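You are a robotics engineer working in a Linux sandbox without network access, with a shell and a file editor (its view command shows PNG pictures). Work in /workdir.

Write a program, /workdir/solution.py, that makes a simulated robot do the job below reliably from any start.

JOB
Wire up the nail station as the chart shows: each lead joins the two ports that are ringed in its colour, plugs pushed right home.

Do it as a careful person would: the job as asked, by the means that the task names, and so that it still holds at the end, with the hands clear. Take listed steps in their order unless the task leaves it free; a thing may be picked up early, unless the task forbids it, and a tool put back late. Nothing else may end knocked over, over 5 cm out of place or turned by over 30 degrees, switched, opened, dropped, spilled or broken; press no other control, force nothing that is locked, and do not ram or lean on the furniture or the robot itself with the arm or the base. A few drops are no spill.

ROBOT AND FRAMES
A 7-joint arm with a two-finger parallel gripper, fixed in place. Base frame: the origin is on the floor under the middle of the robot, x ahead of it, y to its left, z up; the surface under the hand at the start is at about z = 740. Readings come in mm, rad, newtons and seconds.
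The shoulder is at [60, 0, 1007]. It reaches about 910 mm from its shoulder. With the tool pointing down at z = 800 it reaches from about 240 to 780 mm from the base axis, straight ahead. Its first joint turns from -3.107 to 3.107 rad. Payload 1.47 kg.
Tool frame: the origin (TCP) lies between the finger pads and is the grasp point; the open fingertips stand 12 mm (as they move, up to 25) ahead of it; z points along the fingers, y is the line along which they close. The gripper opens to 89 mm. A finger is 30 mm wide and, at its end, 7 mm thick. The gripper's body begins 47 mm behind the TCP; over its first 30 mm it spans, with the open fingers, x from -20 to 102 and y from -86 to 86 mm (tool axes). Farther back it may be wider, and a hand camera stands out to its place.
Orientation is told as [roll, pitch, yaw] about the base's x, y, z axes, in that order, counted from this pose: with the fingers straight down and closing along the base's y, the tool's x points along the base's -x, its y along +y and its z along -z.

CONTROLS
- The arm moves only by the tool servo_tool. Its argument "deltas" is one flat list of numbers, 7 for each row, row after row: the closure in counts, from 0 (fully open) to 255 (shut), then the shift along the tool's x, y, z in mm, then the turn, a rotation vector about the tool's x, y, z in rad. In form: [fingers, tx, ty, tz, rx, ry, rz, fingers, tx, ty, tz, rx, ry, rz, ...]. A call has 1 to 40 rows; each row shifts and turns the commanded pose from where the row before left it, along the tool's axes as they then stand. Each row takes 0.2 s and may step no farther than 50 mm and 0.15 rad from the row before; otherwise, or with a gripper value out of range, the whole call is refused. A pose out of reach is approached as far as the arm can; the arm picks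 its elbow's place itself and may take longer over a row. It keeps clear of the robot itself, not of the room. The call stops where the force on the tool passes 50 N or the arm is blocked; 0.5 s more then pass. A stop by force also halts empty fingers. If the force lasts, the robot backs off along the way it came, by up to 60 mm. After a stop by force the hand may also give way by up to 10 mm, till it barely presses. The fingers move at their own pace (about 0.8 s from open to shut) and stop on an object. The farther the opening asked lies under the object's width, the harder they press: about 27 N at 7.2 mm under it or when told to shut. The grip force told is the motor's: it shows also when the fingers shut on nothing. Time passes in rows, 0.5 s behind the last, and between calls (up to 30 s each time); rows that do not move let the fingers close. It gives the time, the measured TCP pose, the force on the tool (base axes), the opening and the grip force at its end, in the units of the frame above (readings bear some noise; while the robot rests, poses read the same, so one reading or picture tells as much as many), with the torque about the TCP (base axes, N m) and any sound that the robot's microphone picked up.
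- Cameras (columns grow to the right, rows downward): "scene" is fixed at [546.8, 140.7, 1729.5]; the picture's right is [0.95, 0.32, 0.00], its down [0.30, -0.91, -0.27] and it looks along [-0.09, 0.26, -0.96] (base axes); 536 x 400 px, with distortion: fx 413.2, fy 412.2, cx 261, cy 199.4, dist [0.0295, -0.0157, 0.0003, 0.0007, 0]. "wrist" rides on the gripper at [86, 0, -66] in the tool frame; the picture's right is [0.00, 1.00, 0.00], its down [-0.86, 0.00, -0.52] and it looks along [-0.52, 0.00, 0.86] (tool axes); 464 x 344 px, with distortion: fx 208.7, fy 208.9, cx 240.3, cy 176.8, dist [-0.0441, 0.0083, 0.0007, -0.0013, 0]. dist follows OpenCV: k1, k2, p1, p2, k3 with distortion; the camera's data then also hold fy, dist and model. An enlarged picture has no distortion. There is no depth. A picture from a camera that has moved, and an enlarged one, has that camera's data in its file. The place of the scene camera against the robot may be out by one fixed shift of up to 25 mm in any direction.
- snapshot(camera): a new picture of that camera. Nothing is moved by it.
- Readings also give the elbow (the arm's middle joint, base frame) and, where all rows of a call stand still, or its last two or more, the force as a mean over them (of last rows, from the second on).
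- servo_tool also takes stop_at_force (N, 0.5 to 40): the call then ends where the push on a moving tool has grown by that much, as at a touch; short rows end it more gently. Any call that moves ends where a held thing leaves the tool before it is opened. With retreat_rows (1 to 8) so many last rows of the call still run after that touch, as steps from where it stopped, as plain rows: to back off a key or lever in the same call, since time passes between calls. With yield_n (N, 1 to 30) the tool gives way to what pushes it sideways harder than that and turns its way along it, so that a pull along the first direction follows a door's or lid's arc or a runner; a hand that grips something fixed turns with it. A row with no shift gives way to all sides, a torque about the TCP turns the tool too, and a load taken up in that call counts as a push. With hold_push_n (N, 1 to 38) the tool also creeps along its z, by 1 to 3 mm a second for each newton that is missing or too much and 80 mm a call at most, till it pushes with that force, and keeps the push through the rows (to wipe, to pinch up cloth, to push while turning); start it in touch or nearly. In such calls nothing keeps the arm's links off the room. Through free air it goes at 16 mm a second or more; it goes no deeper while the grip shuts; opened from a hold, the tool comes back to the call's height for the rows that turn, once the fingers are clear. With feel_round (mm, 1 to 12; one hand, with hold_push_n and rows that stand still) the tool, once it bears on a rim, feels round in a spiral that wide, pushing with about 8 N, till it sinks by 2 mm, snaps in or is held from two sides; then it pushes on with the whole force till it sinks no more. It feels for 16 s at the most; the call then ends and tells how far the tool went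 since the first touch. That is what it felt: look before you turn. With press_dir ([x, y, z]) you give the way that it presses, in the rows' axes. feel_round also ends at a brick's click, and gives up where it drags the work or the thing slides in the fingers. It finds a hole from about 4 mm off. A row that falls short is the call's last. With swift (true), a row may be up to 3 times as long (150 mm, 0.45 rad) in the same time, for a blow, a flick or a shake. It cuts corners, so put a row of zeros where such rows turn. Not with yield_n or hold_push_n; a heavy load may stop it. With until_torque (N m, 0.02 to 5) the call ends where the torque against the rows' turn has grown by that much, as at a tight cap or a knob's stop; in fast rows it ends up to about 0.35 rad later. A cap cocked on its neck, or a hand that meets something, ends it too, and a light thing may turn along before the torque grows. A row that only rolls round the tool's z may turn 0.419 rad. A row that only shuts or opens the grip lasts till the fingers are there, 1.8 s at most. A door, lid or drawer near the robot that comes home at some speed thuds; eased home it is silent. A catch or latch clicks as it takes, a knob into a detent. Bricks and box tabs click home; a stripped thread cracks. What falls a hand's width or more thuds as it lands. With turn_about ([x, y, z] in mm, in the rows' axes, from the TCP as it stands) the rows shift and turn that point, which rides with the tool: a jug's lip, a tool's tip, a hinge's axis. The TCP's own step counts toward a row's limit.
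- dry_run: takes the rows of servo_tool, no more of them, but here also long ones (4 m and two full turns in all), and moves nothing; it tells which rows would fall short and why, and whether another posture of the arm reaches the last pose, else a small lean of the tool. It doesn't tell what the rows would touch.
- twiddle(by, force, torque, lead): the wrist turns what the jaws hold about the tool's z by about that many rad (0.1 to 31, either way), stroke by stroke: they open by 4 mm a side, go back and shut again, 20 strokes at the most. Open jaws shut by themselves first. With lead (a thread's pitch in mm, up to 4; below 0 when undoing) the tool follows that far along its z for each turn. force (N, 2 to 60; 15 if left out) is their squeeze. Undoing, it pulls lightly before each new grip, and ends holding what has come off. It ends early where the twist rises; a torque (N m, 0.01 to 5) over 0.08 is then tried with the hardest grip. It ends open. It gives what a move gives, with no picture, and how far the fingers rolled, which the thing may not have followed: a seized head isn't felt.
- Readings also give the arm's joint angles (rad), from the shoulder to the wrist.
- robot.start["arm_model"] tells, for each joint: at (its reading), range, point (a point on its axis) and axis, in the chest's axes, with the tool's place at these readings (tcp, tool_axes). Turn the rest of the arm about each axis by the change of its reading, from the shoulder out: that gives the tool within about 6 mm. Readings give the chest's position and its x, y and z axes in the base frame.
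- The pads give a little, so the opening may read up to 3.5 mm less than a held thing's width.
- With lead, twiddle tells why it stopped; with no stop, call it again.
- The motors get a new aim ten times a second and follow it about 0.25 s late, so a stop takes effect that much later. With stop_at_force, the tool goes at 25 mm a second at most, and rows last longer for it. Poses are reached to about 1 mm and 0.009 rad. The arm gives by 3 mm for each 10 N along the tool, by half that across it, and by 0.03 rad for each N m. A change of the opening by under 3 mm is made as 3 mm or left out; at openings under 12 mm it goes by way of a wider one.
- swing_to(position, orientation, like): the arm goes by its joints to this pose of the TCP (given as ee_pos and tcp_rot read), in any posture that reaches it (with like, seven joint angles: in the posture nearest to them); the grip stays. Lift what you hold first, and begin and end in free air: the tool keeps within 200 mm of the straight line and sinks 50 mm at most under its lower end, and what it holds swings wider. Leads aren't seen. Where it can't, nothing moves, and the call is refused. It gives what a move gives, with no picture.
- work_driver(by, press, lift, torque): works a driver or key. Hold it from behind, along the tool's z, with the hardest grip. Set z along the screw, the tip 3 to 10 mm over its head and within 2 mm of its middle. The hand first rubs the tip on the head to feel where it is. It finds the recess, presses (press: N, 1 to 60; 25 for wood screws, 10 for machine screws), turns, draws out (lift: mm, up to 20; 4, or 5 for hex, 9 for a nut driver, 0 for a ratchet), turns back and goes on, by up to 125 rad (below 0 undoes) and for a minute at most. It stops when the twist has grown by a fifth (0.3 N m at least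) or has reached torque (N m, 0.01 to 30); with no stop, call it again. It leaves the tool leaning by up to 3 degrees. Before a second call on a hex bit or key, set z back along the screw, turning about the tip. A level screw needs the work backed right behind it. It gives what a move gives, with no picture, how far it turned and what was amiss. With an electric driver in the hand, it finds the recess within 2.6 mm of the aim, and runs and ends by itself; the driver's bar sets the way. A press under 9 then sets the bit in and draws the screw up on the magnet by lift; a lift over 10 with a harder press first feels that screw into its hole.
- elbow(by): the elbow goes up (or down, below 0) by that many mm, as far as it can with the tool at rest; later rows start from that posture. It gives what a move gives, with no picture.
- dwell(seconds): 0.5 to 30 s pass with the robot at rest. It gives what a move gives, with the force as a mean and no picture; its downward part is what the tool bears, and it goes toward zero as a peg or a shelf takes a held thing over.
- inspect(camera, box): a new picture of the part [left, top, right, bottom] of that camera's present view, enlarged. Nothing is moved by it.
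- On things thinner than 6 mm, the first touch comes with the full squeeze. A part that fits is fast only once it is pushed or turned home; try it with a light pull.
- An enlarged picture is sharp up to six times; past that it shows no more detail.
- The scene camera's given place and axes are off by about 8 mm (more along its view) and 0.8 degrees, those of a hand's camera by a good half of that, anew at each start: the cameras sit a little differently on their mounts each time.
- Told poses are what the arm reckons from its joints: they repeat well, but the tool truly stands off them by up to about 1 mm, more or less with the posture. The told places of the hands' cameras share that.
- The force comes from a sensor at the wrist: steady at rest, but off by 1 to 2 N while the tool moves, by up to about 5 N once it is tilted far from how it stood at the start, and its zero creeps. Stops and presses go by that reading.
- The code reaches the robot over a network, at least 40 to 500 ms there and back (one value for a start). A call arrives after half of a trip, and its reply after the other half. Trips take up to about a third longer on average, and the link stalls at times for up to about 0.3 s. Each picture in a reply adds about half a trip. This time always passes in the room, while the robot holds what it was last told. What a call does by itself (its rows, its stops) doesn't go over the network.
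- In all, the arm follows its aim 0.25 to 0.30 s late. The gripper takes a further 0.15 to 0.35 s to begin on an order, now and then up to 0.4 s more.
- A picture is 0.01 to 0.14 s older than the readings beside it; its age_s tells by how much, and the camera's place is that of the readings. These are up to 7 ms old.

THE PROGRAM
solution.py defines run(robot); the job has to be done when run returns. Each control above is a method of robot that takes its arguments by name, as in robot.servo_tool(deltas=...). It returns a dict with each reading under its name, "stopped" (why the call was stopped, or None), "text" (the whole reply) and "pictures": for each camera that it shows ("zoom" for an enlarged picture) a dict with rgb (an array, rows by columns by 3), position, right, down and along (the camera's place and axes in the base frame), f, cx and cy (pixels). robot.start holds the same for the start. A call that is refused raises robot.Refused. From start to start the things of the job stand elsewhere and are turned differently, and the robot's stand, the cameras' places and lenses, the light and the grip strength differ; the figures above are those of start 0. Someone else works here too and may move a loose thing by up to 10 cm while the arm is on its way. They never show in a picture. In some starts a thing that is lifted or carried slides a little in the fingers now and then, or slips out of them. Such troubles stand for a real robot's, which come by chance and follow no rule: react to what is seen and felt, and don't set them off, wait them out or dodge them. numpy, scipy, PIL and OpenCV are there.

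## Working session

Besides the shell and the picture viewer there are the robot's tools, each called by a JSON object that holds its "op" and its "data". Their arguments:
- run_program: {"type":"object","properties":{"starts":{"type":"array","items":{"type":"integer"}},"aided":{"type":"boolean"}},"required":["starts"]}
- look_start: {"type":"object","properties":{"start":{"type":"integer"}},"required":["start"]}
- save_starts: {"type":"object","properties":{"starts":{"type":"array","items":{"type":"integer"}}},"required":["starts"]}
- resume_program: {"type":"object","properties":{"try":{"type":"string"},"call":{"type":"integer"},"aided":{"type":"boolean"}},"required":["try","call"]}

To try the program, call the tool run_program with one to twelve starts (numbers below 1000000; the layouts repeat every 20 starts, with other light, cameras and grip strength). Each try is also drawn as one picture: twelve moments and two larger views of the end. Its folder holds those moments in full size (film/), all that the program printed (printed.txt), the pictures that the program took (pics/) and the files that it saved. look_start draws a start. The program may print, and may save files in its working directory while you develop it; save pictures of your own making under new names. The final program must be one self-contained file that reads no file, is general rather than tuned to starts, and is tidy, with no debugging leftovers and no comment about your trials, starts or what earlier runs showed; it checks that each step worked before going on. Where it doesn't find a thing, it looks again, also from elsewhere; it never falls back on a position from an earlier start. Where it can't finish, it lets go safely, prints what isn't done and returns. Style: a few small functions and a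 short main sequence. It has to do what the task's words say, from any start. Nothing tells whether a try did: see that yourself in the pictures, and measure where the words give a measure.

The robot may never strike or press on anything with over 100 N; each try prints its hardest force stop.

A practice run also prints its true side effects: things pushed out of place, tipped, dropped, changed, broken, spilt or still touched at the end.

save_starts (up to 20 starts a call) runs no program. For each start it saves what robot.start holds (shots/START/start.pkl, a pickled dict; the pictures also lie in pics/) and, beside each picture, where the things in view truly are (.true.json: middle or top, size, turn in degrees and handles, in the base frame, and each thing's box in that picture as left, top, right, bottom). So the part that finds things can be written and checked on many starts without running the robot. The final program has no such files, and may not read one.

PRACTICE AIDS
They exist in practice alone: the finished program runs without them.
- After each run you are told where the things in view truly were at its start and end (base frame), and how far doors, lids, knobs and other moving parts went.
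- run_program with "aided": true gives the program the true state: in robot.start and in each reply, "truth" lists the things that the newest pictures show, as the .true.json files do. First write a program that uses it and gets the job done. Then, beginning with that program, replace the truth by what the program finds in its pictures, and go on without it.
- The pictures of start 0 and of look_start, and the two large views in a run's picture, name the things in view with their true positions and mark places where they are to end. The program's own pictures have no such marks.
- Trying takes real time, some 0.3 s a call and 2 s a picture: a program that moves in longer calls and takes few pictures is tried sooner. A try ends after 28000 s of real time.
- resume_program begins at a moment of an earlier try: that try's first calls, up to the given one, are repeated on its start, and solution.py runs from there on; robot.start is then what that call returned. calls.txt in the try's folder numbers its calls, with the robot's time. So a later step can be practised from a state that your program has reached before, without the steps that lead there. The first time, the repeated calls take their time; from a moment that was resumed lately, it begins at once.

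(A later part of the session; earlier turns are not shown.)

```bash
cd /workdir && cat dev/p2_plug.py
```

```text
# ---------------------------------------------------------------- the plugs

@dataclass(eq=False)
class Plug:
    """The nose is the middle of the body's front face, where the pin begins."""
    colour: str
    nose: np.ndarray
    yaw: float
    match: float = 0.0

    @property
    def middle(self):
        return self.nose - 20 * heading(self.yaw)


def plug_shape():
    """Corner points of the plug's rounded body and of the boot behind it, x along the pin."""
    rounding = 2.5
    signs = np.array([(x, y, z) for x in (-1, 1) for y in (-1, 1) for z in (-1, 1)])
    bulges = (signs[1:] + 1) / np.linalg.norm(signs[1:] + 1, axis=1, keepdims=True)
    core = np.array([BODY_LENGTH, PLUG_WIDTH, PLUG_WIDTH]) / 2 - rounding
    body = (signs[:, None] * (core + rounding * bulges)).reshape(-1, 3) - [BODY_LENGTH / 2, 0, 0]
    around = np.linspace(0, 2 * np.pi, 12, endpoint=False)
    boot = [(-back, radius * np.cos(a), radius * np.sin(a)) for a in around
            for back, radius in ((BODY_LENGTH, 4.3), (BODY_LENGTH + BOOT_LENGTH, 3.0))]
    return body, np.array(boot)


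PLUG_SHAPE = plug_shape()


def outline(nose, axes):
    return [nose + part @ axes.T for part in PLUG_SHAPE]


def silhouette(view, parts, corner=(0, 0), size=None, scale=1):
    """Where convex parts show in a window of the picture that is enlarged by scale."""
    canvas = np.zeros(size or view.rgb.shape[:2], np.uint8)
    for part in parts:
        pixels = (view.project(part) - corner + 0.5) * scale - 0.5
        cv2.fillConvexPoly(canvas, cv2.convexHull(np.round(pixels * 16).astype(np.int32)), 1, shift=4)
    return canvas > 0


def evidence_for(view, colour, centre, shade=0.0):
    """A function that rates each pixel of a shape near centre.

    The colour counts 1 and bare ground -1; other leads, and what is darker than shade, count 0.
    """
    per_mm = view.matrix[0, 0] / max((centre - view.origin) @ view.axes[:, 2], 40)
    half, scale = int(45 * per_mm), max(4 / per_mm, 1)
    corner = view.project(centre)[0].round() - half
    value = view.rgb.max(axis=2)
    bare = (sum(view.masks.values()) == 0) & (value >= shade * np.percentile(value, 80))
    evidence = view.masks[colour].astype(np.float32) - bare
    size = (int(2 * half * scale),) * 2
    window = np.column_stack([np.eye(2) * scale, (0.5 - corner) * scale - 0.5])
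    evidence = cv2.GaussianBlur(cv2.warpAffine(evidence, window, size), (0, 0), 0.7 * per_mm * scale)

    def under(parts):
        return np.append(evidence[silhouette(view, parts, corner, size, scale)], 0)
    return under


def climb(rate, guess, steps):
    """The values near guess that rate best, and their rating."""
    simplex = np.vstack([np.zeros(len(steps)), np.eye(len(steps))])
    best = minimize(lambda x: -rate(guess + x * steps), simplex[0], method="Nelder-Mead",
                    options={"initial_simplex": simplex, "xatol": 0.05, "fatol": 1e-3, "maxfev": 250})
    return guess + best.x * steps, -best.fun


def fit_plug(view, colour, centre):
    """The pose of the plug that lies on the table with its body about centre."""
    under = evidence_for(view, colour, centre)

    def nose_of(pose):
        return at_height(pose, PLUG_Z) + BODY_LENGTH / 2 * heading(pose[2])

    def rate(pose):
        return under(outline(nose_of(pose), frame(pose[2]))).mean()

    trials = [np.array([*(centre + shift * heading(yaw))[:2], yaw])
              for yaw in np.arange(0, 2 * np.pi, np.pi / 12) for shift in (-5, 0, 5)]
    guess = max(trials, key=rate)
    pose, match = max((climb(rate, guess + [0, 0, flip], np.array([2, 2, 0.15])) for flip in (0, np.pi)),
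                      key=lambda result: result[1])
    return Plug(colour, nose_of(pose), wrap(pose[2]), match)


def grid(origin, yaw, ahead, left):
    """A level grid of points 1 mm apart, over a range ahead of origin and a range to its left."""
    ahead, left = np.meshgrid(np.arange(*ahead), np.arange(*left))
    return origin + ahead[..., None] * heading(yaw) + left[..., None] * leftward(yaw)


def mask_at(view, mask, points):
    """The mask's values where the view sees a grid of points; 0 outside the picture."""
    pixels = view.project(points).reshape(*points.shape[:2], 2).astype(np.float32)
    return cv2.remap(mask, pixels, None, cv2.INTER_NEAREST)


def clutter(views, colours, points):
    """The share of a grid of points at which some view shows one of the colours."""
    seen = [mask_at(view, sum(view.masks[colour] for colour in colours), points) for view in views if colours]
    return np.mean(np.any(seen, axis=0)) if seen else 0.0


def plugs_in(view, colours, ports):
    """The plugs of these colours that the view shows lying on the table in front of the ports."""
    middle, yaw = row_of(ports)
    table = grid(at_height(middle, PLUG_Z), yaw, (-400, 0), (-600, 600))
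    pixels = view.project(table).reshape(*table.shape[:2], 2).astype(np.float32)
    coloured = cv2.remap(sum(view.masks.values()), pixels, None, cv2.INTER_NEAREST)
    found = []
    for colour in colours:
        mask = view.masks[colour].copy()
        for port in ports:
            if port.filled and port.colour == colour:
                seated = silhouette(view, outline(port.centre, frame(port.yaw))).astype(np.uint8)
                mask[cv2.dilate(seated, np.ones((5, 5))) > 0] = 0
        mask = cv2.morphologyEx(cv2.remap(mask, pixels, None, cv2.INTER_NEAREST), cv2.MORPH_CLOSE, np.ones((7, 7)))
        thickness = cv2.GaussianBlur(cv2.distanceTransform(mask * coloured, cv2.DIST_L2, 5), (0, 0), 2)
        for _ in range(5):
            _, most, _, (column, row) = cv2.minMaxLoc(thickness)
            if most < 3.6:
                break
            cv2.circle(thickness, (column, row), 18, 0, -1)
            found.append(fit_plug(view, colour, table[row, column]))
    return distinct(plug for plug in found if plug.match > 0.55 and (middle - plug.nose) @ heading(yaw) > 5)


def distinct(plugs):
    """The best sighting of each plug, best first."""
    kept = []
    for plug in sorted(plugs, key=lambda plug: -plug.match):
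        if all(other.colour != plug.colour or np.linalg.norm(other.middle - plug.middle) > 14 for other in kept):
            kept.append(plug)
    return kept


def plug_at(view, port):
    """The plug that stands in the port, if any; its rear end tells how far it stands out."""
    ahead, axes = heading(port.yaw), frame(port.yaw)
    under = evidence_for(view, port.colour, port.centre - 20 * ahead)
    front = outline(port.centre + 4 * ahead, axes)
    gap = max(np.arange(-4, PIN_LENGTH[port.colour], 0.5),
              key=lambda gap: under(front + outline(port.centre - gap * ahead, axes)).sum())
    nose = port.centre - gap * ahead
    return Plug(port.colour, nose, port.yaw, under(outline(nose, axes)).mean())


def cord_of(views, plug):
    """Points 8 mm apart along the cord, as it runs over the table from the plug's boot on."""
    point = at_height(plug.nose - (BODY_LENGTH + BOOT_LENGTH) * heading(plug.yaw), TABLE_Z + 3)
    track, yaw = [point], plug.yaw + np.pi
    for _ in range(24):
        yaw += max(np.linspace(-0.6, 0.6, 13), key=lambda bend: (
            clutter(views, [plug.colour], grid(track[-1], yaw + bend, (2, 20), (-2, 3))) - 0.15 * abs(bend)))
        track.append(track[-1] + 8 * heading(yaw))
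    return track
```

```bash
cd /workdir && cat dev/p3_act.py
```

```text
# ---------------------------------------------------------------- what to do next

@dataclass
class Scene:
    """The loose plugs, the plugs that stand in a port but are not home, and the views that showed them."""
    loose: list
    unseated: dict
    views: list


def overview(arm, ports):
    """Looks down on the whole row, and from other places too while a plug is missing."""
    middle, yaw = row_of(ports)
    scene, found = Scene([], {}, []), []
    for along, back, height in ((0, 115, 375), (180, 80, 270), (-180, 80, 270), (0, 230, 250)):
        spot = at_height(middle + along * leftward(yaw) - back * heading(yaw), TABLE_Z + height)
        views = arm.go_and_look(spot, yaw, boxes=OVERVIEW_BOXES)
        if views and not scene.views:
            scene.views, scene.unseated = views, check_seats(views, ports)
        wanted = [port.colour for port in ports if not port.filled and port not in scene.unseated]
        found = distinct(found + [plug for view in views for plug in plugs_in(view, set(wanted), ports)])
        scene.loose = [plug for colour in COLOURS for plug in [p for p in found if p.colour == colour][:wanted.count(colour)]]
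        log("overview", along, back, len(wanted), [(p.colour[0], *(frame(yaw).T @ (p.nose - middle))[1::-1].round().astype(int).tolist(), round(np.degrees(wrap(p.yaw - yaw))), round(float(p.match), 2)) for p in found])
        if scene.views and len(scene.loose) == len(wanted):
            break
    return scene


def gap_of(plug, port):
    return (port.centre - plug.nose) @ heading(port.yaw)


def check_seats(views, ports):
    """Empties the ports whose plug has come out since it went home; gives the plugs that stand part way in."""
    unseated, notes = {}, []
    for port in ports:
        view = min(views, key=lambda view: abs(view.project(port.centre)[0, 0] - view.rgb.shape[1] / 2))
        plug = plug_at(view, port)
        gap = gap_of(plug, port)
        notes.append((port.colour[0] + "+" * port.filled, round(float(gap), 1), round(float(plug.match), 2)))
        if port.home_gap is None and port.filled:
            port.home_gap = gap
        if port.filled and (plug.match < 0.3 or gap > port.home_gap + 2):
            port.filled, port.home_gap = False, None
        if port.tries and not port.filled and plug.match > 0.5:
            unseated[port] = plug
    log("seats", notes)
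    return unseated


def partner(port, ports):
    return next((other for other in ports if other.colour == port.colour and other is not port), port)


def cord_path(port, other):
    """Roughly where the cord will hang from a port: half way round its loop, or all the way."""
    back = (255 - 0.35 * np.linalg.norm(other.centre - port.centre)) * heading(port.yaw)
    t = np.linspace(0, 1 if other.filled else 0.4, 30)[:, None]
    return port.centre + (other.centre - port.centre) * t * t * (3 - 2 * t) - 3 * t * (1 - t) * back


def cost(plug, port, scene, ports):
    """Low for a short move of a clear plug that buries no other plug and crosses no cord."""
    other = partner(port, ports)
    path = cord_path(port, other)[:, :2]
    total = np.linalg.norm(plug.nose - port.centre) / 300 + 1.5 * port.tries
    if not other.filled:
        middle = row_of(ports)[0]
        total += 2.5 * (np.linalg.norm(other.centre - middle) > max(np.linalg.norm(port.centre - middle), 260))
    for rest in scene.loose:
        if rest is plug:
            continue
        total += 10 * np.clip(2.5 - np.linalg.norm((rest.middle - port.centre + 20 * heading(port.yaw))[:2]) / 22, 0, 1)
        total += 2 * max(0, 1 - np.linalg.norm(path - rest.middle[:2], axis=1).min() / 40)
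        if rest.colour == plug.colour:
            total += 1.5 * ((rest.middle - plug.middle) @ (other.centre - port.centre) < 0)
    movable = {rest.colour for rest in scene.loose} - {plug.colour}
    return total + 15 * clutter(scene.views, movable, grid(plug.nose, plug.yaw, (-36, 0), (-20, 20)))


def next_move(scene, ports):
    """The plug to take next and its port, or None if no plug was found for any free port."""
    moves = [(1.5 * port.tries - 3, plug, port) for port, plug in scene.unseated.items()]
    moves += [(cost(plug, port, scene, ports), plug, port) for plug in scene.loose for port in ports
              if port.colour == plug.colour and not port.filled and port not in scene.unseated]
    moves = [move for move in moves if move[2].tries < MOST_TRIES]
    log("costs", sorted((round(float(m[0]), 1), m[1].colour[0]) for m in moves)[:5])
    return min(moves, key=lambda move: move[0])[1:] if moves else None


def free_spot(port, scene, ports):
    """A clear place on the table near the port, for a plug's nose."""
    ahead = heading(port.yaw)
    inward = (partner(port, ports).centre - port.centre) * 0.2
    ideal = at_height(port.centre + inward - 75 * ahead, PLUG_Z)
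    foreign = set(COLOURS) - {port.colour}

    def badness(spot):
        return (np.linalg.norm(spot - ideal) / 100
                + 15 * clutter(scene.views, foreign, grid(spot, port.yaw, (-40, 12), (-26, 26)))
                + 3 * sum(np.linalg.norm(spot - 20 * ahead - plug.middle) < 45 for plug in scene.loose)
                + 2 * sum(abs((spot - other.centre) @ leftward(port.yaw)) < 28 for other in ports if other.filled))
    return min((ideal + along * leftward(port.yaw) - back * ahead
                for along in range(-80, 81, 10) for back in (-15, 10, 35, 60)), key=badness)


# ---------------------------------------------------------------- handling

@dataclass
class Hold:
    """How a plug sits in the hand: its nose in the tool's frame and the tool's lean against it."""
    colour: str
    nose: np.ndarray
    lean: float

    def pose(self, nose, yaw, roll=0.0):
        """The tool's pose that puts the plug's nose there, level and pointing along yaw."""
        axes = tool_axes(yaw, self.lean, roll)
        return nose - axes @ self.nose, axes


def hold_for(plug, lean, setback=0.0):
    """The fingertips end just off the table and the nose stands out ahead of them."""
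    rise = 3.0 - 4 * lean + FINGER_WIDTH * np.sin(lean)
    corner_to_nose = np.array([4.5 + setback, 0, PLUG_WIDTH / 2 - rise])
    return Hold(plug.colour, tool_axes(0, lean).T @ corner_to_nose + [-FINGER_WIDTH / 2, 0, FINGER_REACH], lean)


def room_ahead(plug, port):
    """How far the hand may go on along the plug, from its usual hold, before it nears the devices."""
    turn = wrap(plug.yaw - port.yaw)
    room = (port.centre - plug.nose) @ heading(port.yaw) - 1.5 - HAND_HALF_WIDTH * abs(np.sin(turn))
    return 4.5 + room / max(np.cos(turn), 0.3)


def plan_grasp(arm, plug, port):
    """The hold, and the roll at the port, with the least slant that the arm's reach asks for."""
    outward = np.sign((port.centre - arm.shoulder) @ leftward(port.yaw))
    setback = np.clip(-room_ahead(plug, port), 0, MOST_SETBACK)
    for slant in np.linspace(0, 1.6, 33):
        hold, roll = hold_for(plug, 0.14 * slant, setback), outward * 0.42 * min(slant, 1.2)
        if arm.reaches(*hold.pose(port.centre + 28 * heading(port.yaw), port.yaw, roll)):
            break
    while hold.lean < 0.3 and not arm.reaches(*hold.pose(plug.nose, plug.yaw)):
        hold = hold_for(plug, hold.lean + 0.02, setback)
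    return hold, roll


def way_in(hold, port, roll):
    """The pose at which a plug is looked over before its port, and the farthest that it is pressed to."""
    ahead = heading(port.yaw)
    return [hold.pose(port.centre + shift, port.yaw, roll) for shift in (22 * UP - 78 * ahead, 10 * ahead)]


def hover_over(arm, plug, port, ports):
    """Brings the hand over the plug and looks again till the plug is where the hand is."""
    for _ in range(4):
        hold, roll = plan_grasp(arm, plug, port)
        goal, axes = hold.pose(plug.nose, plug.yaw)
        arm.travel(goal + HOVER * UP, axes, onward=[(goal, axes), *way_in(hold, port, roll)])
        view = arm.look(HOVER_BOX)
        seen = [other for other in plugs_in(view, [plug.colour], ports) if np.linalg.norm(other.nose - plug.nose) < 40]
        if not seen and port.tries > 1:
            return plug, view
        if not seen:
            break
        before, plug = plug, min(seen, key=lambda other: np.linalg.norm(other.nose - plug.nose))
        log("hover", plug.nose, np.degrees(plug.yaw), plug.match, "moved", plug.nose - before.nose, np.degrees(plug.yaw - before.yaw))
        if np.linalg.norm(plug.nose - before.nose) < 7 and abs(wrap(plug.yaw - before.yaw)) < 0.2:
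            return plug, view
    raise Trouble("the plug is no longer where it was seen")


def landings(view, plug, hold, port, ports):
    """Where the fingers can come down clear of other plugs: so far ahead of the hold, the fewest cords first."""
    spines = [other.nose + along * heading(other.yaw) for other in plugs_in(view, COLOURS, ports)
              if np.linalg.norm(other.middle - plug.middle) > 9 for along in range(-34, 12, 5)]
    seated = [other.centre - back * heading(other.yaw) for other in ports if other.filled for back in range(0, 61, 5)]
    centre = at_height(plug.nose + hold.nose[0] * heading(plug.yaw), PLUG_Z)
    room = room_ahead(plug, port) + MOST_SETBACK * (room_ahead(plug, port) < 0)

    def clear(points, start, end, half_width):
        ahead, left, _ = ((np.reshape(points, (-1, 3)) - centre) @ frame(plug.yaw)).T
        return not np.any((ahead > start - 19) & (ahead < end + 19) & (abs(left) < half_width))

    def on_cords(shift):
        patches = [grid(centre + rise * UP, plug.yaw, (shift - 17, shift + 17), (-12, 12)) for rise in (0, 7)]
        return np.mean([clutter([view], set(COLOURS) - {plug.colour}, patch) for patch in patches]) + abs(shift) / 800

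    zones = [[shift for shift in zone if shift <= room and clear(spines, shift, shift, 24)
              and clear(seated, min(shift, 0), max(shift, 0), 24)]
             for zone in (range(-8, 9, 4), range(-28, -11, 4), range(12, 57, 4)) if room >= 0]
    return sorted((min(zone, key=on_cords) for zone in zones if zone), key=on_cords)


def reach_down(arm, plug, hold, shifts=(0,), roll=0.0):
    """Lowers the open fingers at the first place that lets them and slides them to the hold; True if they got there."""
    goal, axes = hold.pose(plug.nose, plug.yaw, roll)
    for shift in shifts:
        down = goal + shift * heading(plug.yaw)
        arm.move(down + HOVER * UP, axes, guard=5, rest=0)
        arm.move(down, step=5, guard=4, rest=2)
        log("down", shift, arm.position - down, arm.force)
        if shift and arm.position[2] < goal[2] + 3:
            arm.move(goal, step=4, guard=4, rest=2)
            log("swept", arm.position - goal, arm.force)
        if np.linalg.norm(arm.position - goal) < 3:
            return True
        arm.move(at_height(arm.aim, goal[2] + HOVER), rest=0)
    return False


def draw_out(arm, plug, port, views):
    """Grips a clear stretch of a hemmed-in plug's cord and draws it along its own track."""
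    track, foreign = cord_of(views, plug), set(COLOURS) - {plug.colour}

    def yaw_at(i):
        along = track[i - 2] - track[i + 2]
        return bearing(along * np.sign(along @ heading(port.yaw)))

    def badness(i):
        return (8 * clutter(views, foreign, grid(track[i], yaw_at(i), (-18, 18), (-20, 20)))
                - clutter(views, [plug.colour], grid(track[i], yaw_at(i), (-12, 12), (-2, 3)))
                + max(0, 75 - (port.centre - track[i]) @ heading(port.yaw)) / 20 + i / 40)

    best = min(range(2, len(track) - 6), key=badness)
    axes = tool_axes(yaw_at(best))
    grip, end = (at_height(track[i], TABLE_Z + FINGER_REACH) for i in (best, best + 6))
    log("draw out", best, badness(best), grip, end, np.degrees(yaw_at(best)))
    arm.travel(grip + HOVER * UP, axes, onward=[(grip, axes), (end, axes)])
    arm.move(grip - 2 * UP, step=5, guard=3)
    arm.move(arm.position + 0.7 * UP)
    arm.grip(0)
    log("  cord", arm.position - grip, arm.state["width"], arm.force)
    arm.move(arm.aim + 5 * UP, rest=0)
    arm.move(end + 5 * UP, step=8, guard=4)
    log("  drawn", arm.position - end, arm.state["width"], arm.force)


def grasp(arm, plug, hold):
    """Closes the fingers, a little higher if a cord gets in between; gives the hold as it then is."""
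    arm.grip(0)
    log("width", arm.state["width"], arm.state["grasp_force"])
    if arm.state["width"] > PLUG_WIDTH + 1.2:
        arm.grip(NARROW_OPENING)
        arm.move(arm.aim + 2.5 * UP)
        arm.grip(0)
        log("width again", arm.state["width"])
    return Hold(plug.colour, arm.axes.T @ (plug.nose - arm.position) * [1, 0, 1], hold.lean)


def tow(arm, goal, axes=None, rest=0):
    """Moves the held plug, gently enough to notice if its lead is caught."""
    arrived = arm.move(goal, axes, step=10, guard=6, rest=rest)
    if not arm.holding:
        raise Trouble("the plug slipped out of the fingers")
    if not arrived:
        raise Trouble("the lead is caught")


def back_out(arm, port, ports):
    """Draws the held plug back along the table, from under any cord or plug, and lifts it."""
    yaw = bearing(-arm.aim_axes[:, 0])
    beside = any(other.filled and np.linalg.norm((other.centre - arm.aim)[:2]) < 75 for other in ports)
    arm.move(arm.aim - 18 * heading(yaw) - 20 * beside * heading(port.yaw) + 1.5 * UP, step=10, guard=5, rest=0)
    tow(arm, arm.aim + CARRY_RISE * UP)


def carry(arm, hold, port, roll):
    """Takes the plug to a spot before its port; gives the roll there that the wrist's range asks for."""
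    side = np.sign(arm.state["joint angles"][6])
    rolls = [roll] + [side * more for more in (0.15, 0.3, 0.45, 0.55) if more > side * roll]
    for spin, roll in [(0.0, roll) for roll in rolls] + [(arm.long_way, roll)]:
        way = way_in(hold, port, roll)
        if arm.can_follow(way, spin):
            log("carry", spin, roll)
            if spin:
                tow(arm, arm.aim + 30 * UP)
                arm.spin(spin, step=0.2)
            tow(arm, *way[0], rest=2)
            return roll
    raise Trouble("the wrist cannot turn the plug to its port")


def check_hold(arm, hold):
    """Looks how the plug sits in the fingers now."""
    view = arm.look(HOLD_BOX)
    under = evidence_for(view, hold.colour, arm.position + arm.axes @ (hold.nose + [BODY_LENGTH / 2, 0, 0]), shade=0.4)
    spread = np.array([0.7, 3.0, 0.08])

    def slid(by):
        turned = Rotation.from_rotvec([0, by[2], 0]).as_matrix()
        pivot = np.array([0, 0, hold.nose[2]])
        return Hold(hold.colour, pivot + turned @ (hold.nose - pivot) + [by[0], 0, by[1]], hold.lean + by[2])

    def shown(by):
        now = slid(by)
        return under(outline(arm.position + arm.axes @ now.nose, arm.axes @ tool_axes(0, now.lean).T))

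    area = shown(np.zeros(3)).size
    by, _ = climb(lambda by: np.sum(shown(by) - 0.05) / area - 0.002 * np.sum((by / spread) ** 2), np.zeros(3), np.array([1, 3, 0.08]))
    log_truth(arm, hold)
    log("hold", hold.nose, hold.lean, "slid", by[:2], round(by[2], 3), "match", shown(np.zeros(3)).mean(), shown(by).mean(), "pose", arm.state["ee_pos"], arm.state["tcp_rot"])
    if shown(by).mean() < 0.4 or np.any(np.abs(by) > [2.5, 4, 0.12]):
        raise Trouble("the plug has slid in the fingers")
    return slid(by)


def push(arm, home, port):
    """Pushes the held plug on along its port; tells if it went "home", is "blocked" or "stuck" part way."""
    ahead, pin = heading(port.yaw), PIN_LENGTH[port.colour]
    goal, snapped = home + max((arm.aim - home) @ ahead + 3, 4 - pin) * ahead, False
    while True:
        arm.move(goal, step=2, rest=2)
        force, gap = -arm.force @ ahead, (home - arm.position) @ ahead
        log("  push", round(force, 1), "gap", round(gap, 1), frame(port.yaw).T[1:] @ (arm.position - home), frame(port.yaw).T[1:] @ arm.force, arm.state.get("heard", ""), arm.state["width"])
        blocked = force > 12 and gap > pin - 1.5
        if snapped or blocked or force > MOST_PUSH or gap < -5 or arm.state["stopped"]:
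            break
        snapped = "snap" in str(arm.state.get("heard"))
        goal = goal + (2 if snapped else 3) * ahead + 0.22 * (arm.force + force * ahead)
    arm.move(arm.position, rest=0)
    return "home" if snapped or (force > MOST_PUSH and abs(gap) < 2) else "blocked" if blocked else "stuck"


def insert(arm, hold, port, roll):
    """Finds the hole with the pin and pushes the plug in; True if it went home."""
    clear = (PIN_LENGTH[port.colour] + 5) * heading(port.yaw)
    for left, up in ((0, 0), (0, 2.5), (0, -2.5), (2.5, 0), (-2.5, 0)):
        home, axes = hold.pose(port.centre + left * leftward(port.yaw) + up * UP, port.yaw, roll)
        for stage in (at_height(home - clear, arm.aim[2]), home - clear):
            arm.move(stage, axes, step=10, guard=6, rest=1)
        log("ready", frame(port.yaw).T @ (arm.position - home + clear), arm.force)
        if not arm.holding or np.linalg.norm(arm.position - home + clear) > 3:
            break
        outcome = push(arm, home, port)
        if outcome != "blocked":
            return outcome == "home"
        arm.move(home - clear, step=4)
    raise Trouble("the pin did not find its hole")


def let_go(arm):
    arm.grip(NARROW_OPENING)
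    arm.move(arm.aim - 45 * arm.aim_axes[:, 2], step=15, rest=0)


def set_down(arm, hold, spot, yaw):
    """Lays the held plug on the spot, turned as far toward yaw as the wrist allows."""
    present = bearing(-arm.aim_axes[:, 0])
    for share in np.linspace(1, 0, 6):
        goal, axes = hold.pose(spot, present + share * wrap(yaw - present))
        above = goal + CARRY_RISE * UP
        if arm.reaches(goal, axes) and arm.can_follow([(above, axes), (goal, axes)]):
            if arm.move(at_height(arm.aim, above[2]), step=10, guard=6, rest=0):
                arm.move(above, axes, step=10, guard=6, rest=0)
            break
    log("set down", share, arm.position - above)
    if arm.holding:
        arm.move(at_height(arm.aim, goal[2] + 0.5), step=5, guard=3)


def connect(arm, plug, port, scene, ports):
    """Picks a loose plug up and presses it into the port; if that fails it is laid on a clear spot."""
    plug, view = hover_over(arm, plug, port, ports)
    hold, roll = plan_grasp(arm, plug, port)
    shifts = landings(view, plug, hold, port, ports)
    log("slant", hold.lean, roll, "room", room_ahead(plug, port), "j7", arm.state["joint angles"][6], "landings", shifts, "elbow", arm.state["elbow"])
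    if not reach_down(arm, plug, hold, shifts):
        draw_out(arm, plug, port, scene.views)
        raise Trouble("it was hemmed in and had to be drawn out first")
    hold = grasp(arm, plug, hold)
    try:
        back_out(arm, port, ports)
        if abs(arm.state["width"] - PLUG_WIDTH) > 1.2:
            raise Trouble("the plug is not well held")
        roll = carry(arm, hold, port, roll)
        hold = check_hold(arm, hold)
        return insert(arm, hold, port, roll)
    except Trouble:
        if arm.holding:
            set_down(arm, hold, free_spot(port, scene, ports), port.yaw)
        raise


def press_again(arm, plug, port):
    """Looks closely at a plug that seems to stand out of its port, and pushes it on by its shoulders."""
    hold, roll = plan_grasp(arm, plug, port)
    goal, axes = hold.pose(plug.nose, plug.yaw, roll)
    arm.travel(goal + HOVER * UP, axes, onward=[hold.pose(port.centre, port.yaw, roll)])
    plug = plug_at(arm.look(HOVER_BOX), port)
    log("close look", gap_of(plug, port), plug.match)
    if plug.match < 0.5:
        raise Trouble("no plug stands in the port")
    if gap_of(plug, port) < 1.5:
        return True
    hold.nose += [-BODY_LENGTH + 3, 0, -4]
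    if not reach_down(arm, plug, hold, roll=roll):
        raise Trouble("the fingers found no room behind the plug")
    arm.grip(0)
    log("width", arm.state["width"])
    return push(arm, hold.pose(port.centre + 1.5 * heading(port.yaw), port.yaw, roll)[0], port) == "home"


def log(*parts):
    with np.printoptions(precision=1, suppress=True):
        with open("log.txt", "a") as file:
            print(*[round(float(p), 2) if isinstance(p, (float, np.floating)) else p for p in parts], file=file)


def log_truth(arm, hold):
    things = getattr(arm, "truth", None) or []
    things = things["things"] if isinstance(things, dict) else things
    near = [t for t in things if t["name"] == hold.colour + " plug" and np.linalg.norm(t["centre"] - arm.position) < 45]
    for t in near:
        log("  truth in hand", arm.axes.T @ (t["centre"] - arm.position) - hold.nose - [14 if t["size"][2] == 48 else 12, 0, 0], t["yaw"], t["tilt"], t["foot_top_z"])


def wire_up(arm, ports):
    """Looks, puts one plug home and looks again, till every port has its plug or nothing more helps."""
    while True:
        scene = overview(arm, ports)
        move = next_move(scene, ports)
        if move is None:
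            return
        plug, port = move
        port.tries += 1
        log("MOVE", port.colour, round((row_of(ports)[0] - port.centre) @ leftward(port.yaw)), "try", port.tries, "t", arm.state["t"])
        try:
            port.filled = press_again(arm, plug, port) if port in scene.unseated else connect(arm, plug, port, scene, ports)
        except Trouble as trouble:
            print(f"{port.colour} plug: {trouble}")
            log("TROUBLE", port.colour, trouble)
        let_go(arm)


def run(robot):
    arm = Arm(robot)
    ports = survey(arm)
    log("mount", arm.mount.round(4).tolist(), [(p.colour, *p.centre[:2].round(1).tolist()) for p in ports], ports[0].yaw)
    arm.grip(NARROW_OPENING)
    wire_up(arm, ports)
    print("done", sum(port.filled for port in ports), [port.tries for port in ports])
```

{"op": "run_program", "data": {"starts": [21,23,27,28,29,30,31,32], "aided": true}}

```text
start 21: the program ran to its end; ended at 475 s after 329 calls; force stops 0; side effects: none; picture: runs/014_start21/film.png
truly, at the start (base frame, mm): purple lead middle [132.0, 452.0, 743.0]; purple plug middle [221.0, 521.0, 746.0], turned -72.0 degrees; purple plug middle [244.0, 447.0, 746.0], turned -72.0 degrees; green lead middle [271.0, 308.0, 743.0]; green plug middle [294.0, 418.0, 746.0], turned -32.0 degrees; green plug middle [360.0, 376.0, 746.0], turned -32.0 degrees; red lead middle [403.0, 182.0, 744.0]; red plug middle [429.0, 291.0, 746.0], turned -33.0 degrees; red plug middle [494.0, 248.0, 747.0], turned -34.0 degrees; blue lead middle [465.0, 151.0, 743.0]; blue plug middle [547.0, 231.0, 746.0], turned -65.0 degrees; blue plug middle [578.0, 160.0, 746.0], turned -67.0 degrees; yellow lead middle [574.0, -80.0, 743.0];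 yellow plug middle [551.0, 32.0, 746.0], turned -9.0 degrees; yellow plug middle [628.0, 21.0, 746.0], turned -9.0 degrees
truly, at the end (base frame, mm): purple lead middle [266.0, 431.0, 754.0]; purple plug middle [257.0, 574.0, 766.0], turned -45.0 degrees; purple plug middle [411.0, 420.0, 766.0], turned -45.0 degrees; green lead middle [316.0, 371.0, 752.0]; green plug middle [334.0, 497.0, 767.0], turned -45.0 degrees; green plug middle [440.0, 391.0, 766.0], turned -45.0 degrees; red lead middle [422.0, 262.0, 752.0]; red plug middle [470.0, 361.0, 766.0], turned -45.0 degrees; red plug middle [518.0, 313.0, 766.0], turned -45.0 degrees; blue lead middle [517.0, 168.0, 752.0]; blue plug middle [549.0, 284.0, 766.0], turned -45.0 degrees; blue plug middle [636.0, 198.0, 766.0], turned -45.0 degrees; yellow lead middle [571.0, 118.0, 753.0]; yellow plug middle [579.0, 255.0, 766.0], turned -45.0 degrees; yellow plug middle [707.0, 127.0, 766.0], turned -45.0 degrees
done 10 [1, 1, 1, 1, 1, 1, 1, 1, 1, 1]

start 23: the program ran to its end; ended at 571 s after 377 calls; force stops 0; side effects: none; picture: runs/014_start23/film.png
truly, at the start (base frame, mm): purple lead middle [162.0, 406.0, 743.0]; purple plug middle [188.0, 516.0, 746.0], turned -33.0 degrees; purple plug middle [253.0, 473.0, 746.0], turned -33.0 degrees; green lead middle [263.0, 380.0, 743.0]; green plug middle [333.0, 479.0, 746.0], turned -75.0 degrees; green plug middle [354.0, 404.0, 746.0], turned -74.0 degrees; red lead middle [381.0, 293.0, 743.0]; red plug middle [459.0, 374.0, 746.0], turned -64.0 degrees; red plug middle [493.0, 304.0, 746.0], turned -64.0 degrees; blue lead middle [505.0, 156.0, 743.0]; blue plug middle [560.0, 256.0, 746.0], turned -49.0 degrees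; blue plug middle [612.0, 198.0, 746.0], turned -49.0 degrees; yellow lead middle [644.0, 15.0, 743.0]; yellow plug middle [696.0, 116.0, 746.0], turned -47.0 degrees; yellow plug middle [749.0, 59.0, 746.0], turned -47.0 degrees
truly, at the end (base frame, mm): purple lead middle [301.0, 467.0, 751.0]; purple plug middle [292.0, 610.0, 766.0], turned -45.0 degrees; purple plug middle [446.0, 456.0, 766.0], turned -45.0 degrees; green lead middle [374.0, 392.0, 752.0]; green plug middle [370.0, 532.0, 766.0], turned -45.0 degrees; green plug middle [476.0, 426.0, 766.0], turned -45.0 degrees; red lead middle [454.0, 301.0, 751.0]; red plug middle [505.0, 396.0, 766.0], turned -45.0 degrees; red plug middle [554.0, 348.0, 766.0], turned -45.0 degrees; blue lead middle [553.0, 203.0, 752.0]; blue plug middle [585.0, 320.0, 766.0], turned -45.0 degrees; blue plug middle [672.0, 233.0, 766.0], turned -45.0 degrees; yellow lead middle [621.0, 157.0, 774.0]; yellow plug middle [742.0, 162.0, 766.0], turned -45.0 degrees; yellow plug middle [614.0, 290.0, 766.0], turned -45.0 degrees
yellow plug: the plug has slid in the fingers
done 10 [1, 1, 1, 1, 1, 1, 1, 1, 2, 2]

start 27: the program ran to its end; ended at 474 s after 322 calls; force stops 0; side effects: none; picture: runs/014_start27/film.png
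truly, at the start (base frame, mm): purple lead middle [105.0, 498.0, 743.0]; purple plug middle [94.0, 610.0, 746.0], turned -15.0 degrees; purple plug middle [170.0, 590.0, 746.0], turned -15.0 degrees; green lead middle [182.0, 381.0, 743.0]; green plug middle [251.0, 470.0, 746.0], turned -58.0 degrees; green plug middle [292.0, 403.0, 746.0], turned -58.0 degrees; red lead middle [362.0, 279.0, 743.0]; red plug middle [391.0, 381.0, 746.0], turned -25.0 degrees; red plug middle [461.0, 348.0, 746.0], turned -25.0 degrees; blue lead middle [405.0, 170.0, 743.0]; blue plug middle [435.0, 280.0, 746.0], turned -35.0 degrees; blue plug middle [499.0, 236.0, 746.0], turned -35.0 degrees; yellow lead middle [552.0, 52.0, 743.0]; yellow plug middle [568.0, 165.0, 746.0], turned -28.0 degrees; yellow plug middle [637.0, 129.0, 746.0], turned -28.0 degrees
truly, at the end (base frame, mm): purple lead middle [195.0, 502.0, 753.0]; purple plug middle [186.0, 645.0, 766.0], turned -44.0 degrees; purple plug middle [340.0, 491.0, 766.0], turned -45.0 degrees; green lead middle [245.0, 442.0, 752.0]; green plug middle [264.0, 568.0, 766.0], turned -45.0 degrees; green plug middle [370.0, 461.0, 766.0], turned -45.0 degrees; red lead middle [336.0, 349.0, 752.0]; red plug middle [399.0, 432.0, 766.0], turned -45.0 degrees; red plug middle [447.0, 384.0, 766.0], turned -45.0 degrees; blue lead middle [448.0, 236.0, 752.0]; blue plug middle [479.0, 356.0, 766.0], turned -45.0 degrees; blue plug middle [566.0, 269.0, 766.0], turned -45.0 degrees; yellow lead middle [510.0, 196.0, 773.0]; yellow plug middle [636.0, 198.0, 766.0], turned -45.0 degrees; yellow plug middle [508.0, 326.0, 766.0], turned -45.0 degrees
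done 10 [1, 1, 1, 1, 1, 1, 1, 1, 1, 1]

start 28: the program ran to its end; ended at 636 s after 395 calls; force stops 1, the hardest at 57 N; side effects: none; picture: runs/014_start28/film.png
truly, at the start (base frame, mm): purple lead middle [141.0, 590.0, 743.0]; purple plug middle [197.0, 687.0, 746.0], turned -50.0 degrees; purple plug middle [247.0, 627.0, 746.0], turned -50.0 degrees; green lead middle [259.0, 447.0, 743.0]; green plug middle [292.0, 554.0, 746.0], turned -37.0 degrees; green plug middle [354.0, 507.0, 746.0], turned -37.0 degrees; red lead middle [416.0, 316.0, 743.0]; red plug middle [430.0, 428.0, 746.0], turned -28.0 degrees; red plug middle [499.0, 391.0, 746.0], turned -28.0 degrees; blue lead middle [475.0, 171.0, 743.0]; blue plug middle [506.0, 280.0, 746.0], turned -34.0 degrees; blue plug middle [570.0, 237.0, 747.0], turned -39.0 degrees; yellow lead middle [577.0, 113.0, 743.0]; yellow plug middle [674.0, 172.0, 746.0], turned -78.0 degrees; yellow plug middle [689.0, 96.0, 746.0], turned -78.0 degrees
truly, at the end (base frame, mm): purple lead middle [300.0, 535.0, 753.0]; purple plug middle [290.0, 678.0, 765.0], turned -44.0 degrees; purple plug middle [446.0, 526.0, 766.0], turned -45.0 degrees; green lead middle [351.0, 477.0, 752.0]; green plug middle [370.0, 603.0, 766.0], turned -45.0 degrees; green plug middle [476.0, 497.0, 766.0], turned -45.0 degrees; red lead middle [458.0, 368.0, 752.0]; red plug middle [505.0, 467.0, 766.0], turned -45.0 degrees; red plug middle [554.0, 419.0, 766.0], turned -45.0 degrees; blue lead middle [554.0, 272.0, 752.0]; blue plug middle [585.0, 391.0, 766.0], turned -45.0 degrees; blue plug middle [672.0, 304.0, 766.0], turned -45.0 degrees; yellow lead middle [606.0, 224.0,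 754.0]; yellow plug middle [615.0, 361.0, 766.0], turned -45.0 degrees; yellow plug middle [742.0, 233.0, 766.0], turned -45.0 degrees
done 10 [1, 3, 1, 1, 1, 1, 1, 1, 1, 1]

start 29: the program ran to its end; ended at 534 s after 332 calls; force stops 0; side effects: none; picture: runs/014_start29/film.png
truly, at the start (base frame, mm): purple lead middle [108.0, 457.0, 742.0]; purple plug middle [155.0, 559.0, 746.0], turned -45.0 degrees; purple plug middle [210.0, 504.0, 746.0], turned -45.0 degrees; green lead middle [283.0, 362.0, 743.0]; green plug middle [300.0, 473.0, 746.0], turned -29.0 degrees; green plug middle [368.0, 435.0, 746.0], turned -29.0 degrees; red lead middle [395.0, 268.0, 744.0]; red plug middle [433.0, 374.0, 746.0], turned -39.0 degrees; red plug middle [492.0, 323.0, 746.0], turned -40.0 degrees; blue lead middle [462.0, 185.0, 745.0]; blue plug middle [516.0, 284.0, 747.0], turned -51.0 degrees; blue plug middle [570.0, 226.0, 746.0], turned -48.0 degrees; yellow lead middle [431.0, 110.0, 742.0]; yellow plug middle [502.0, 198.0, 746.0], turned -57.0 degrees; yellow plug middle [544.0, 133.0, 746.0], turned -57.0 degrees
truly, at the end (base frame, mm): purple lead middle [265.0, 502.0, 753.0]; purple plug middle [257.0, 645.0, 766.0], turned -45.0 degrees; purple plug middle [411.0, 491.0, 766.0], turned -45.0 degrees; green lead middle [316.0, 442.0, 751.0]; green plug middle [334.0, 567.0, 766.0], turned -45.0 degrees; green plug middle [440.0, 461.0, 766.0], turned -45.0 degrees; red lead middle [425.0, 330.0, 752.0]; red plug middle [470.0, 432.0, 766.0], turned -45.0 degrees; red plug middle [518.0, 384.0, 766.0], turned -45.0 degrees; blue lead middle [511.0, 246.0, 752.0]; blue plug middle [549.0, 355.0, 766.0], turned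 -45.0 degrees; blue plug middle [636.0, 269.0, 766.0], turned -45.0 degrees; yellow lead middle [572.0, 189.0, 751.0]; yellow plug middle [579.0, 326.0, 766.0], turned -45.0 degrees; yellow plug middle [707.0, 198.0, 766.0], turned -45.0 degrees
done 10 [1, 1, 1, 1, 1, 1, 1, 1, 1, 1]

start 30: the program ran to its end; ended at 452 s after 327 calls; force stops 0; side effects: none; picture: runs/014_start30/film.png
truly, at the start (base frame, mm): purple lead middle [152.0, 609.0, 743.0]; purple plug middle [164.0, 721.0, 746.0], turned -26.0 degrees; purple plug middle [234.0, 686.0, 746.0], turned -26.0 degrees; green lead middle [168.0, 515.0, 744.0]; green plug middle [249.0, 593.0, 747.0], turned -67.0 degrees; green plug middle [280.0, 520.0, 746.0], turned -67.0 degrees; red lead middle [308.0, 423.0, 743.0]; red plug middle [357.0, 526.0, 746.0], turned -40.0 degrees; red plug middle [403.0, 473.0, 746.0], turned -43.0 degrees; blue lead middle [416.0, 357.0, 743.0]; blue plug middle [464.0, 461.0, 746.0], turned -45.0 degrees; blue plug middle [519.0, 405.0, 746.0], turned -44.0 degrees; yellow lead middle [435.0, 131.0, 737.0]; yellow plug middle [498.0, 226.0, 746.0], turned -54.0 degrees; yellow plug middle [544.0, 163.0, 746.0], turned -54.0 degrees
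truly, at the end (base frame, mm): purple lead middle [230.0, 608.0, 755.0]; purple plug middle [221.0, 751.0, 766.0], turned -44.0 degrees; purple plug middle [375.0, 597.0, 766.0], turned -45.0 degrees; green lead middle [279.0, 549.0, 751.0]; green plug middle [299.0, 674.0, 766.0], turned -45.0 degrees; green plug middle [405.0, 568.0, 766.0], turned -45.0 degrees; red lead middle [386.0, 439.0, 751.0]; red plug middle [435.0, 538.0, 765.0], turned -45.0 degrees; red plug middle [483.0, 490.0, 766.0], turned -45.0 degrees; blue lead middle [482.0, 344.0, 751.0]; blue plug middle [514.0, 461.0, 766.0], turned -45.0 degrees; blue plug middle [601.0, 375.0, 766.0], turned -45.0 degrees; yellow lead middle [536.0, 295.0, 752.0]; yellow plug middle [544.0, 432.0, 765.0], turned -45.0 degrees; yellow plug middle [672.0, 304.0, 766.0], turned -45.0 degrees
done 10 [1, 1, 1, 1, 1, 1, 1, 1, 1, 1]

start 31: the program ran to its end; ended at 550 s after 400 calls; force stops 0; side effects: none; picture: runs/014_start31/film.png
truly, at the start (base frame, mm): purple lead middle [196.0, 445.0, 743.0]; purple plug middle [250.0, 544.0, 746.0], turned -49.0 degrees; purple plug middle [301.0, 485.0, 746.0], turned -49.0 degrees; green lead middle [304.0, 339.0, 743.0]; green plug middle [353.0, 440.0, 746.0], turned -46.0 degrees; green plug middle [407.0, 384.0, 746.0], turned -46.0 degrees; red lead middle [411.0, 245.0, 743.0]; red plug middle [470.0, 341.0, 746.0], turned -52.0 degrees; red plug middle [518.0, 279.0, 746.0], turned -52.0 degrees; blue lead middle [359.0, 182.0, 741.0]; blue plug middle [430.0, 272.0, 747.0], turned -58.0 degrees; blue plug middle [470.0, 204.0, 746.0], turned -58.0 degrees; yellow lead middle [596.0, 106.0, 743.0]; yellow plug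 middle [644.0, 210.0, 746.0], turned -45.0 degrees; yellow plug middle [699.0, 155.0, 746.0], turned -45.0 degrees
truly, at the end (base frame, mm): purple lead middle [213.0, 495.0, 747.0]; purple plug middle [292.0, 610.0, 766.0], turned -45.0 degrees; purple plug middle [321.0, 473.0, 746.0], turned -71.0 degrees; green lead middle [357.0, 400.0, 752.0]; green plug middle [370.0, 531.0, 766.0], turned -41.0 degrees; green plug middle [476.0, 426.0, 766.0], turned -45.0 degrees; red lead middle [459.0, 297.0, 752.0]; red plug middle [505.0, 396.0, 766.0], turned -45.0 degrees; red plug middle [554.0, 348.0, 766.0], turned -45.0 degrees; blue lead middle [547.0, 211.0, 752.0]; blue plug middle [585.0, 320.0, 766.0], turned -45.0 degrees; blue plug middle [672.0, 233.0, 766.0], turned -45.0 degrees; yellow lead middle [607.0, 153.0, 751.0]; yellow plug middle [614.0, 290.0, 766.0], turned -45.0 degrees; yellow plug middle [742.0, 162.0, 766.0], turned -45.0 degrees
purple plug: the lead is caught
done 9 [1, 1, 1, 1, 1, 1, 1, 1, 1, 1]

start 32: the program ran to its end; ended at 528 s after 343 calls; force stops 0; side effects: none; picture: runs/014_start32/film.png
truly, at the start (base frame, mm): purple lead middle [159.0, 505.0, 743.0]; purple plug middle [214.0, 602.0, 746.0], turned -50.0 degrees; purple plug middle [264.0, 543.0, 746.0], turned -50.0 degrees; green lead middle [324.0, 351.0, 743.0]; green plug middle [311.0, 463.0, 746.0], turned -14.0 degrees; green plug middle [387.0, 444.0, 746.0], turned -14.0 degrees; red lead middle [451.0, 304.0, 743.0]; red plug middle [493.0, 409.0, 746.0], turned -41.0 degrees; red plug middle [552.0, 357.0, 746.0], turned -41.0 degrees; blue lead middle [533.0, 158.0, 744.0]; blue plug middle [510.0, 269.0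, 746.0], turned -8.0 degrees; blue plug middle [588.0, 259.0, 746.0], turned -8.0 degrees; yellow lead middle [597.0, 83.0, 744.0]; yellow plug middle [654.0, 182.0, 747.0], turned -51.0 degrees; yellow plug middle [706.0, 121.0, 746.0], turned -52.0 degrees
truly, at the end (base frame, mm): purple lead middle [301.0, 537.0, 755.0]; purple plug middle [292.0, 680.0, 766.0], turned -45.0 degrees; purple plug middle [446.0, 526.0, 766.0], turned -45.0 degrees; green lead middle [351.0, 477.0, 752.0]; green plug middle [370.0, 603.0, 767.0], turned -45.0 degrees; green plug middle [476.0, 497.0, 766.0], turned -45.0 degrees; red lead middle [451.0, 372.0, 752.0]; red plug middle [505.0, 467.0, 766.0], turned -45.0 degrees; red plug middle [553.0, 419.0, 765.0], turned -45.0 degrees; blue lead middle [553.0, 272.0, 752.0]; blue plug middle [584.0, 390.0, 766.0], turned -45.0 degrees; blue plug middle [671.0, 304.0, 766.0], turned -45.0 degrees; yellow lead middle [607.0, 222.0, 752.0]; yellow plug middle [612.0, 359.0, 766.0], turned -45.0 degrees; yellow plug middle [742.0, 233.0, 766.0], turned -45.0 degrees
done 10 [1, 1, 1, 1, 1, 1, 1, 1, 1, 1]
```

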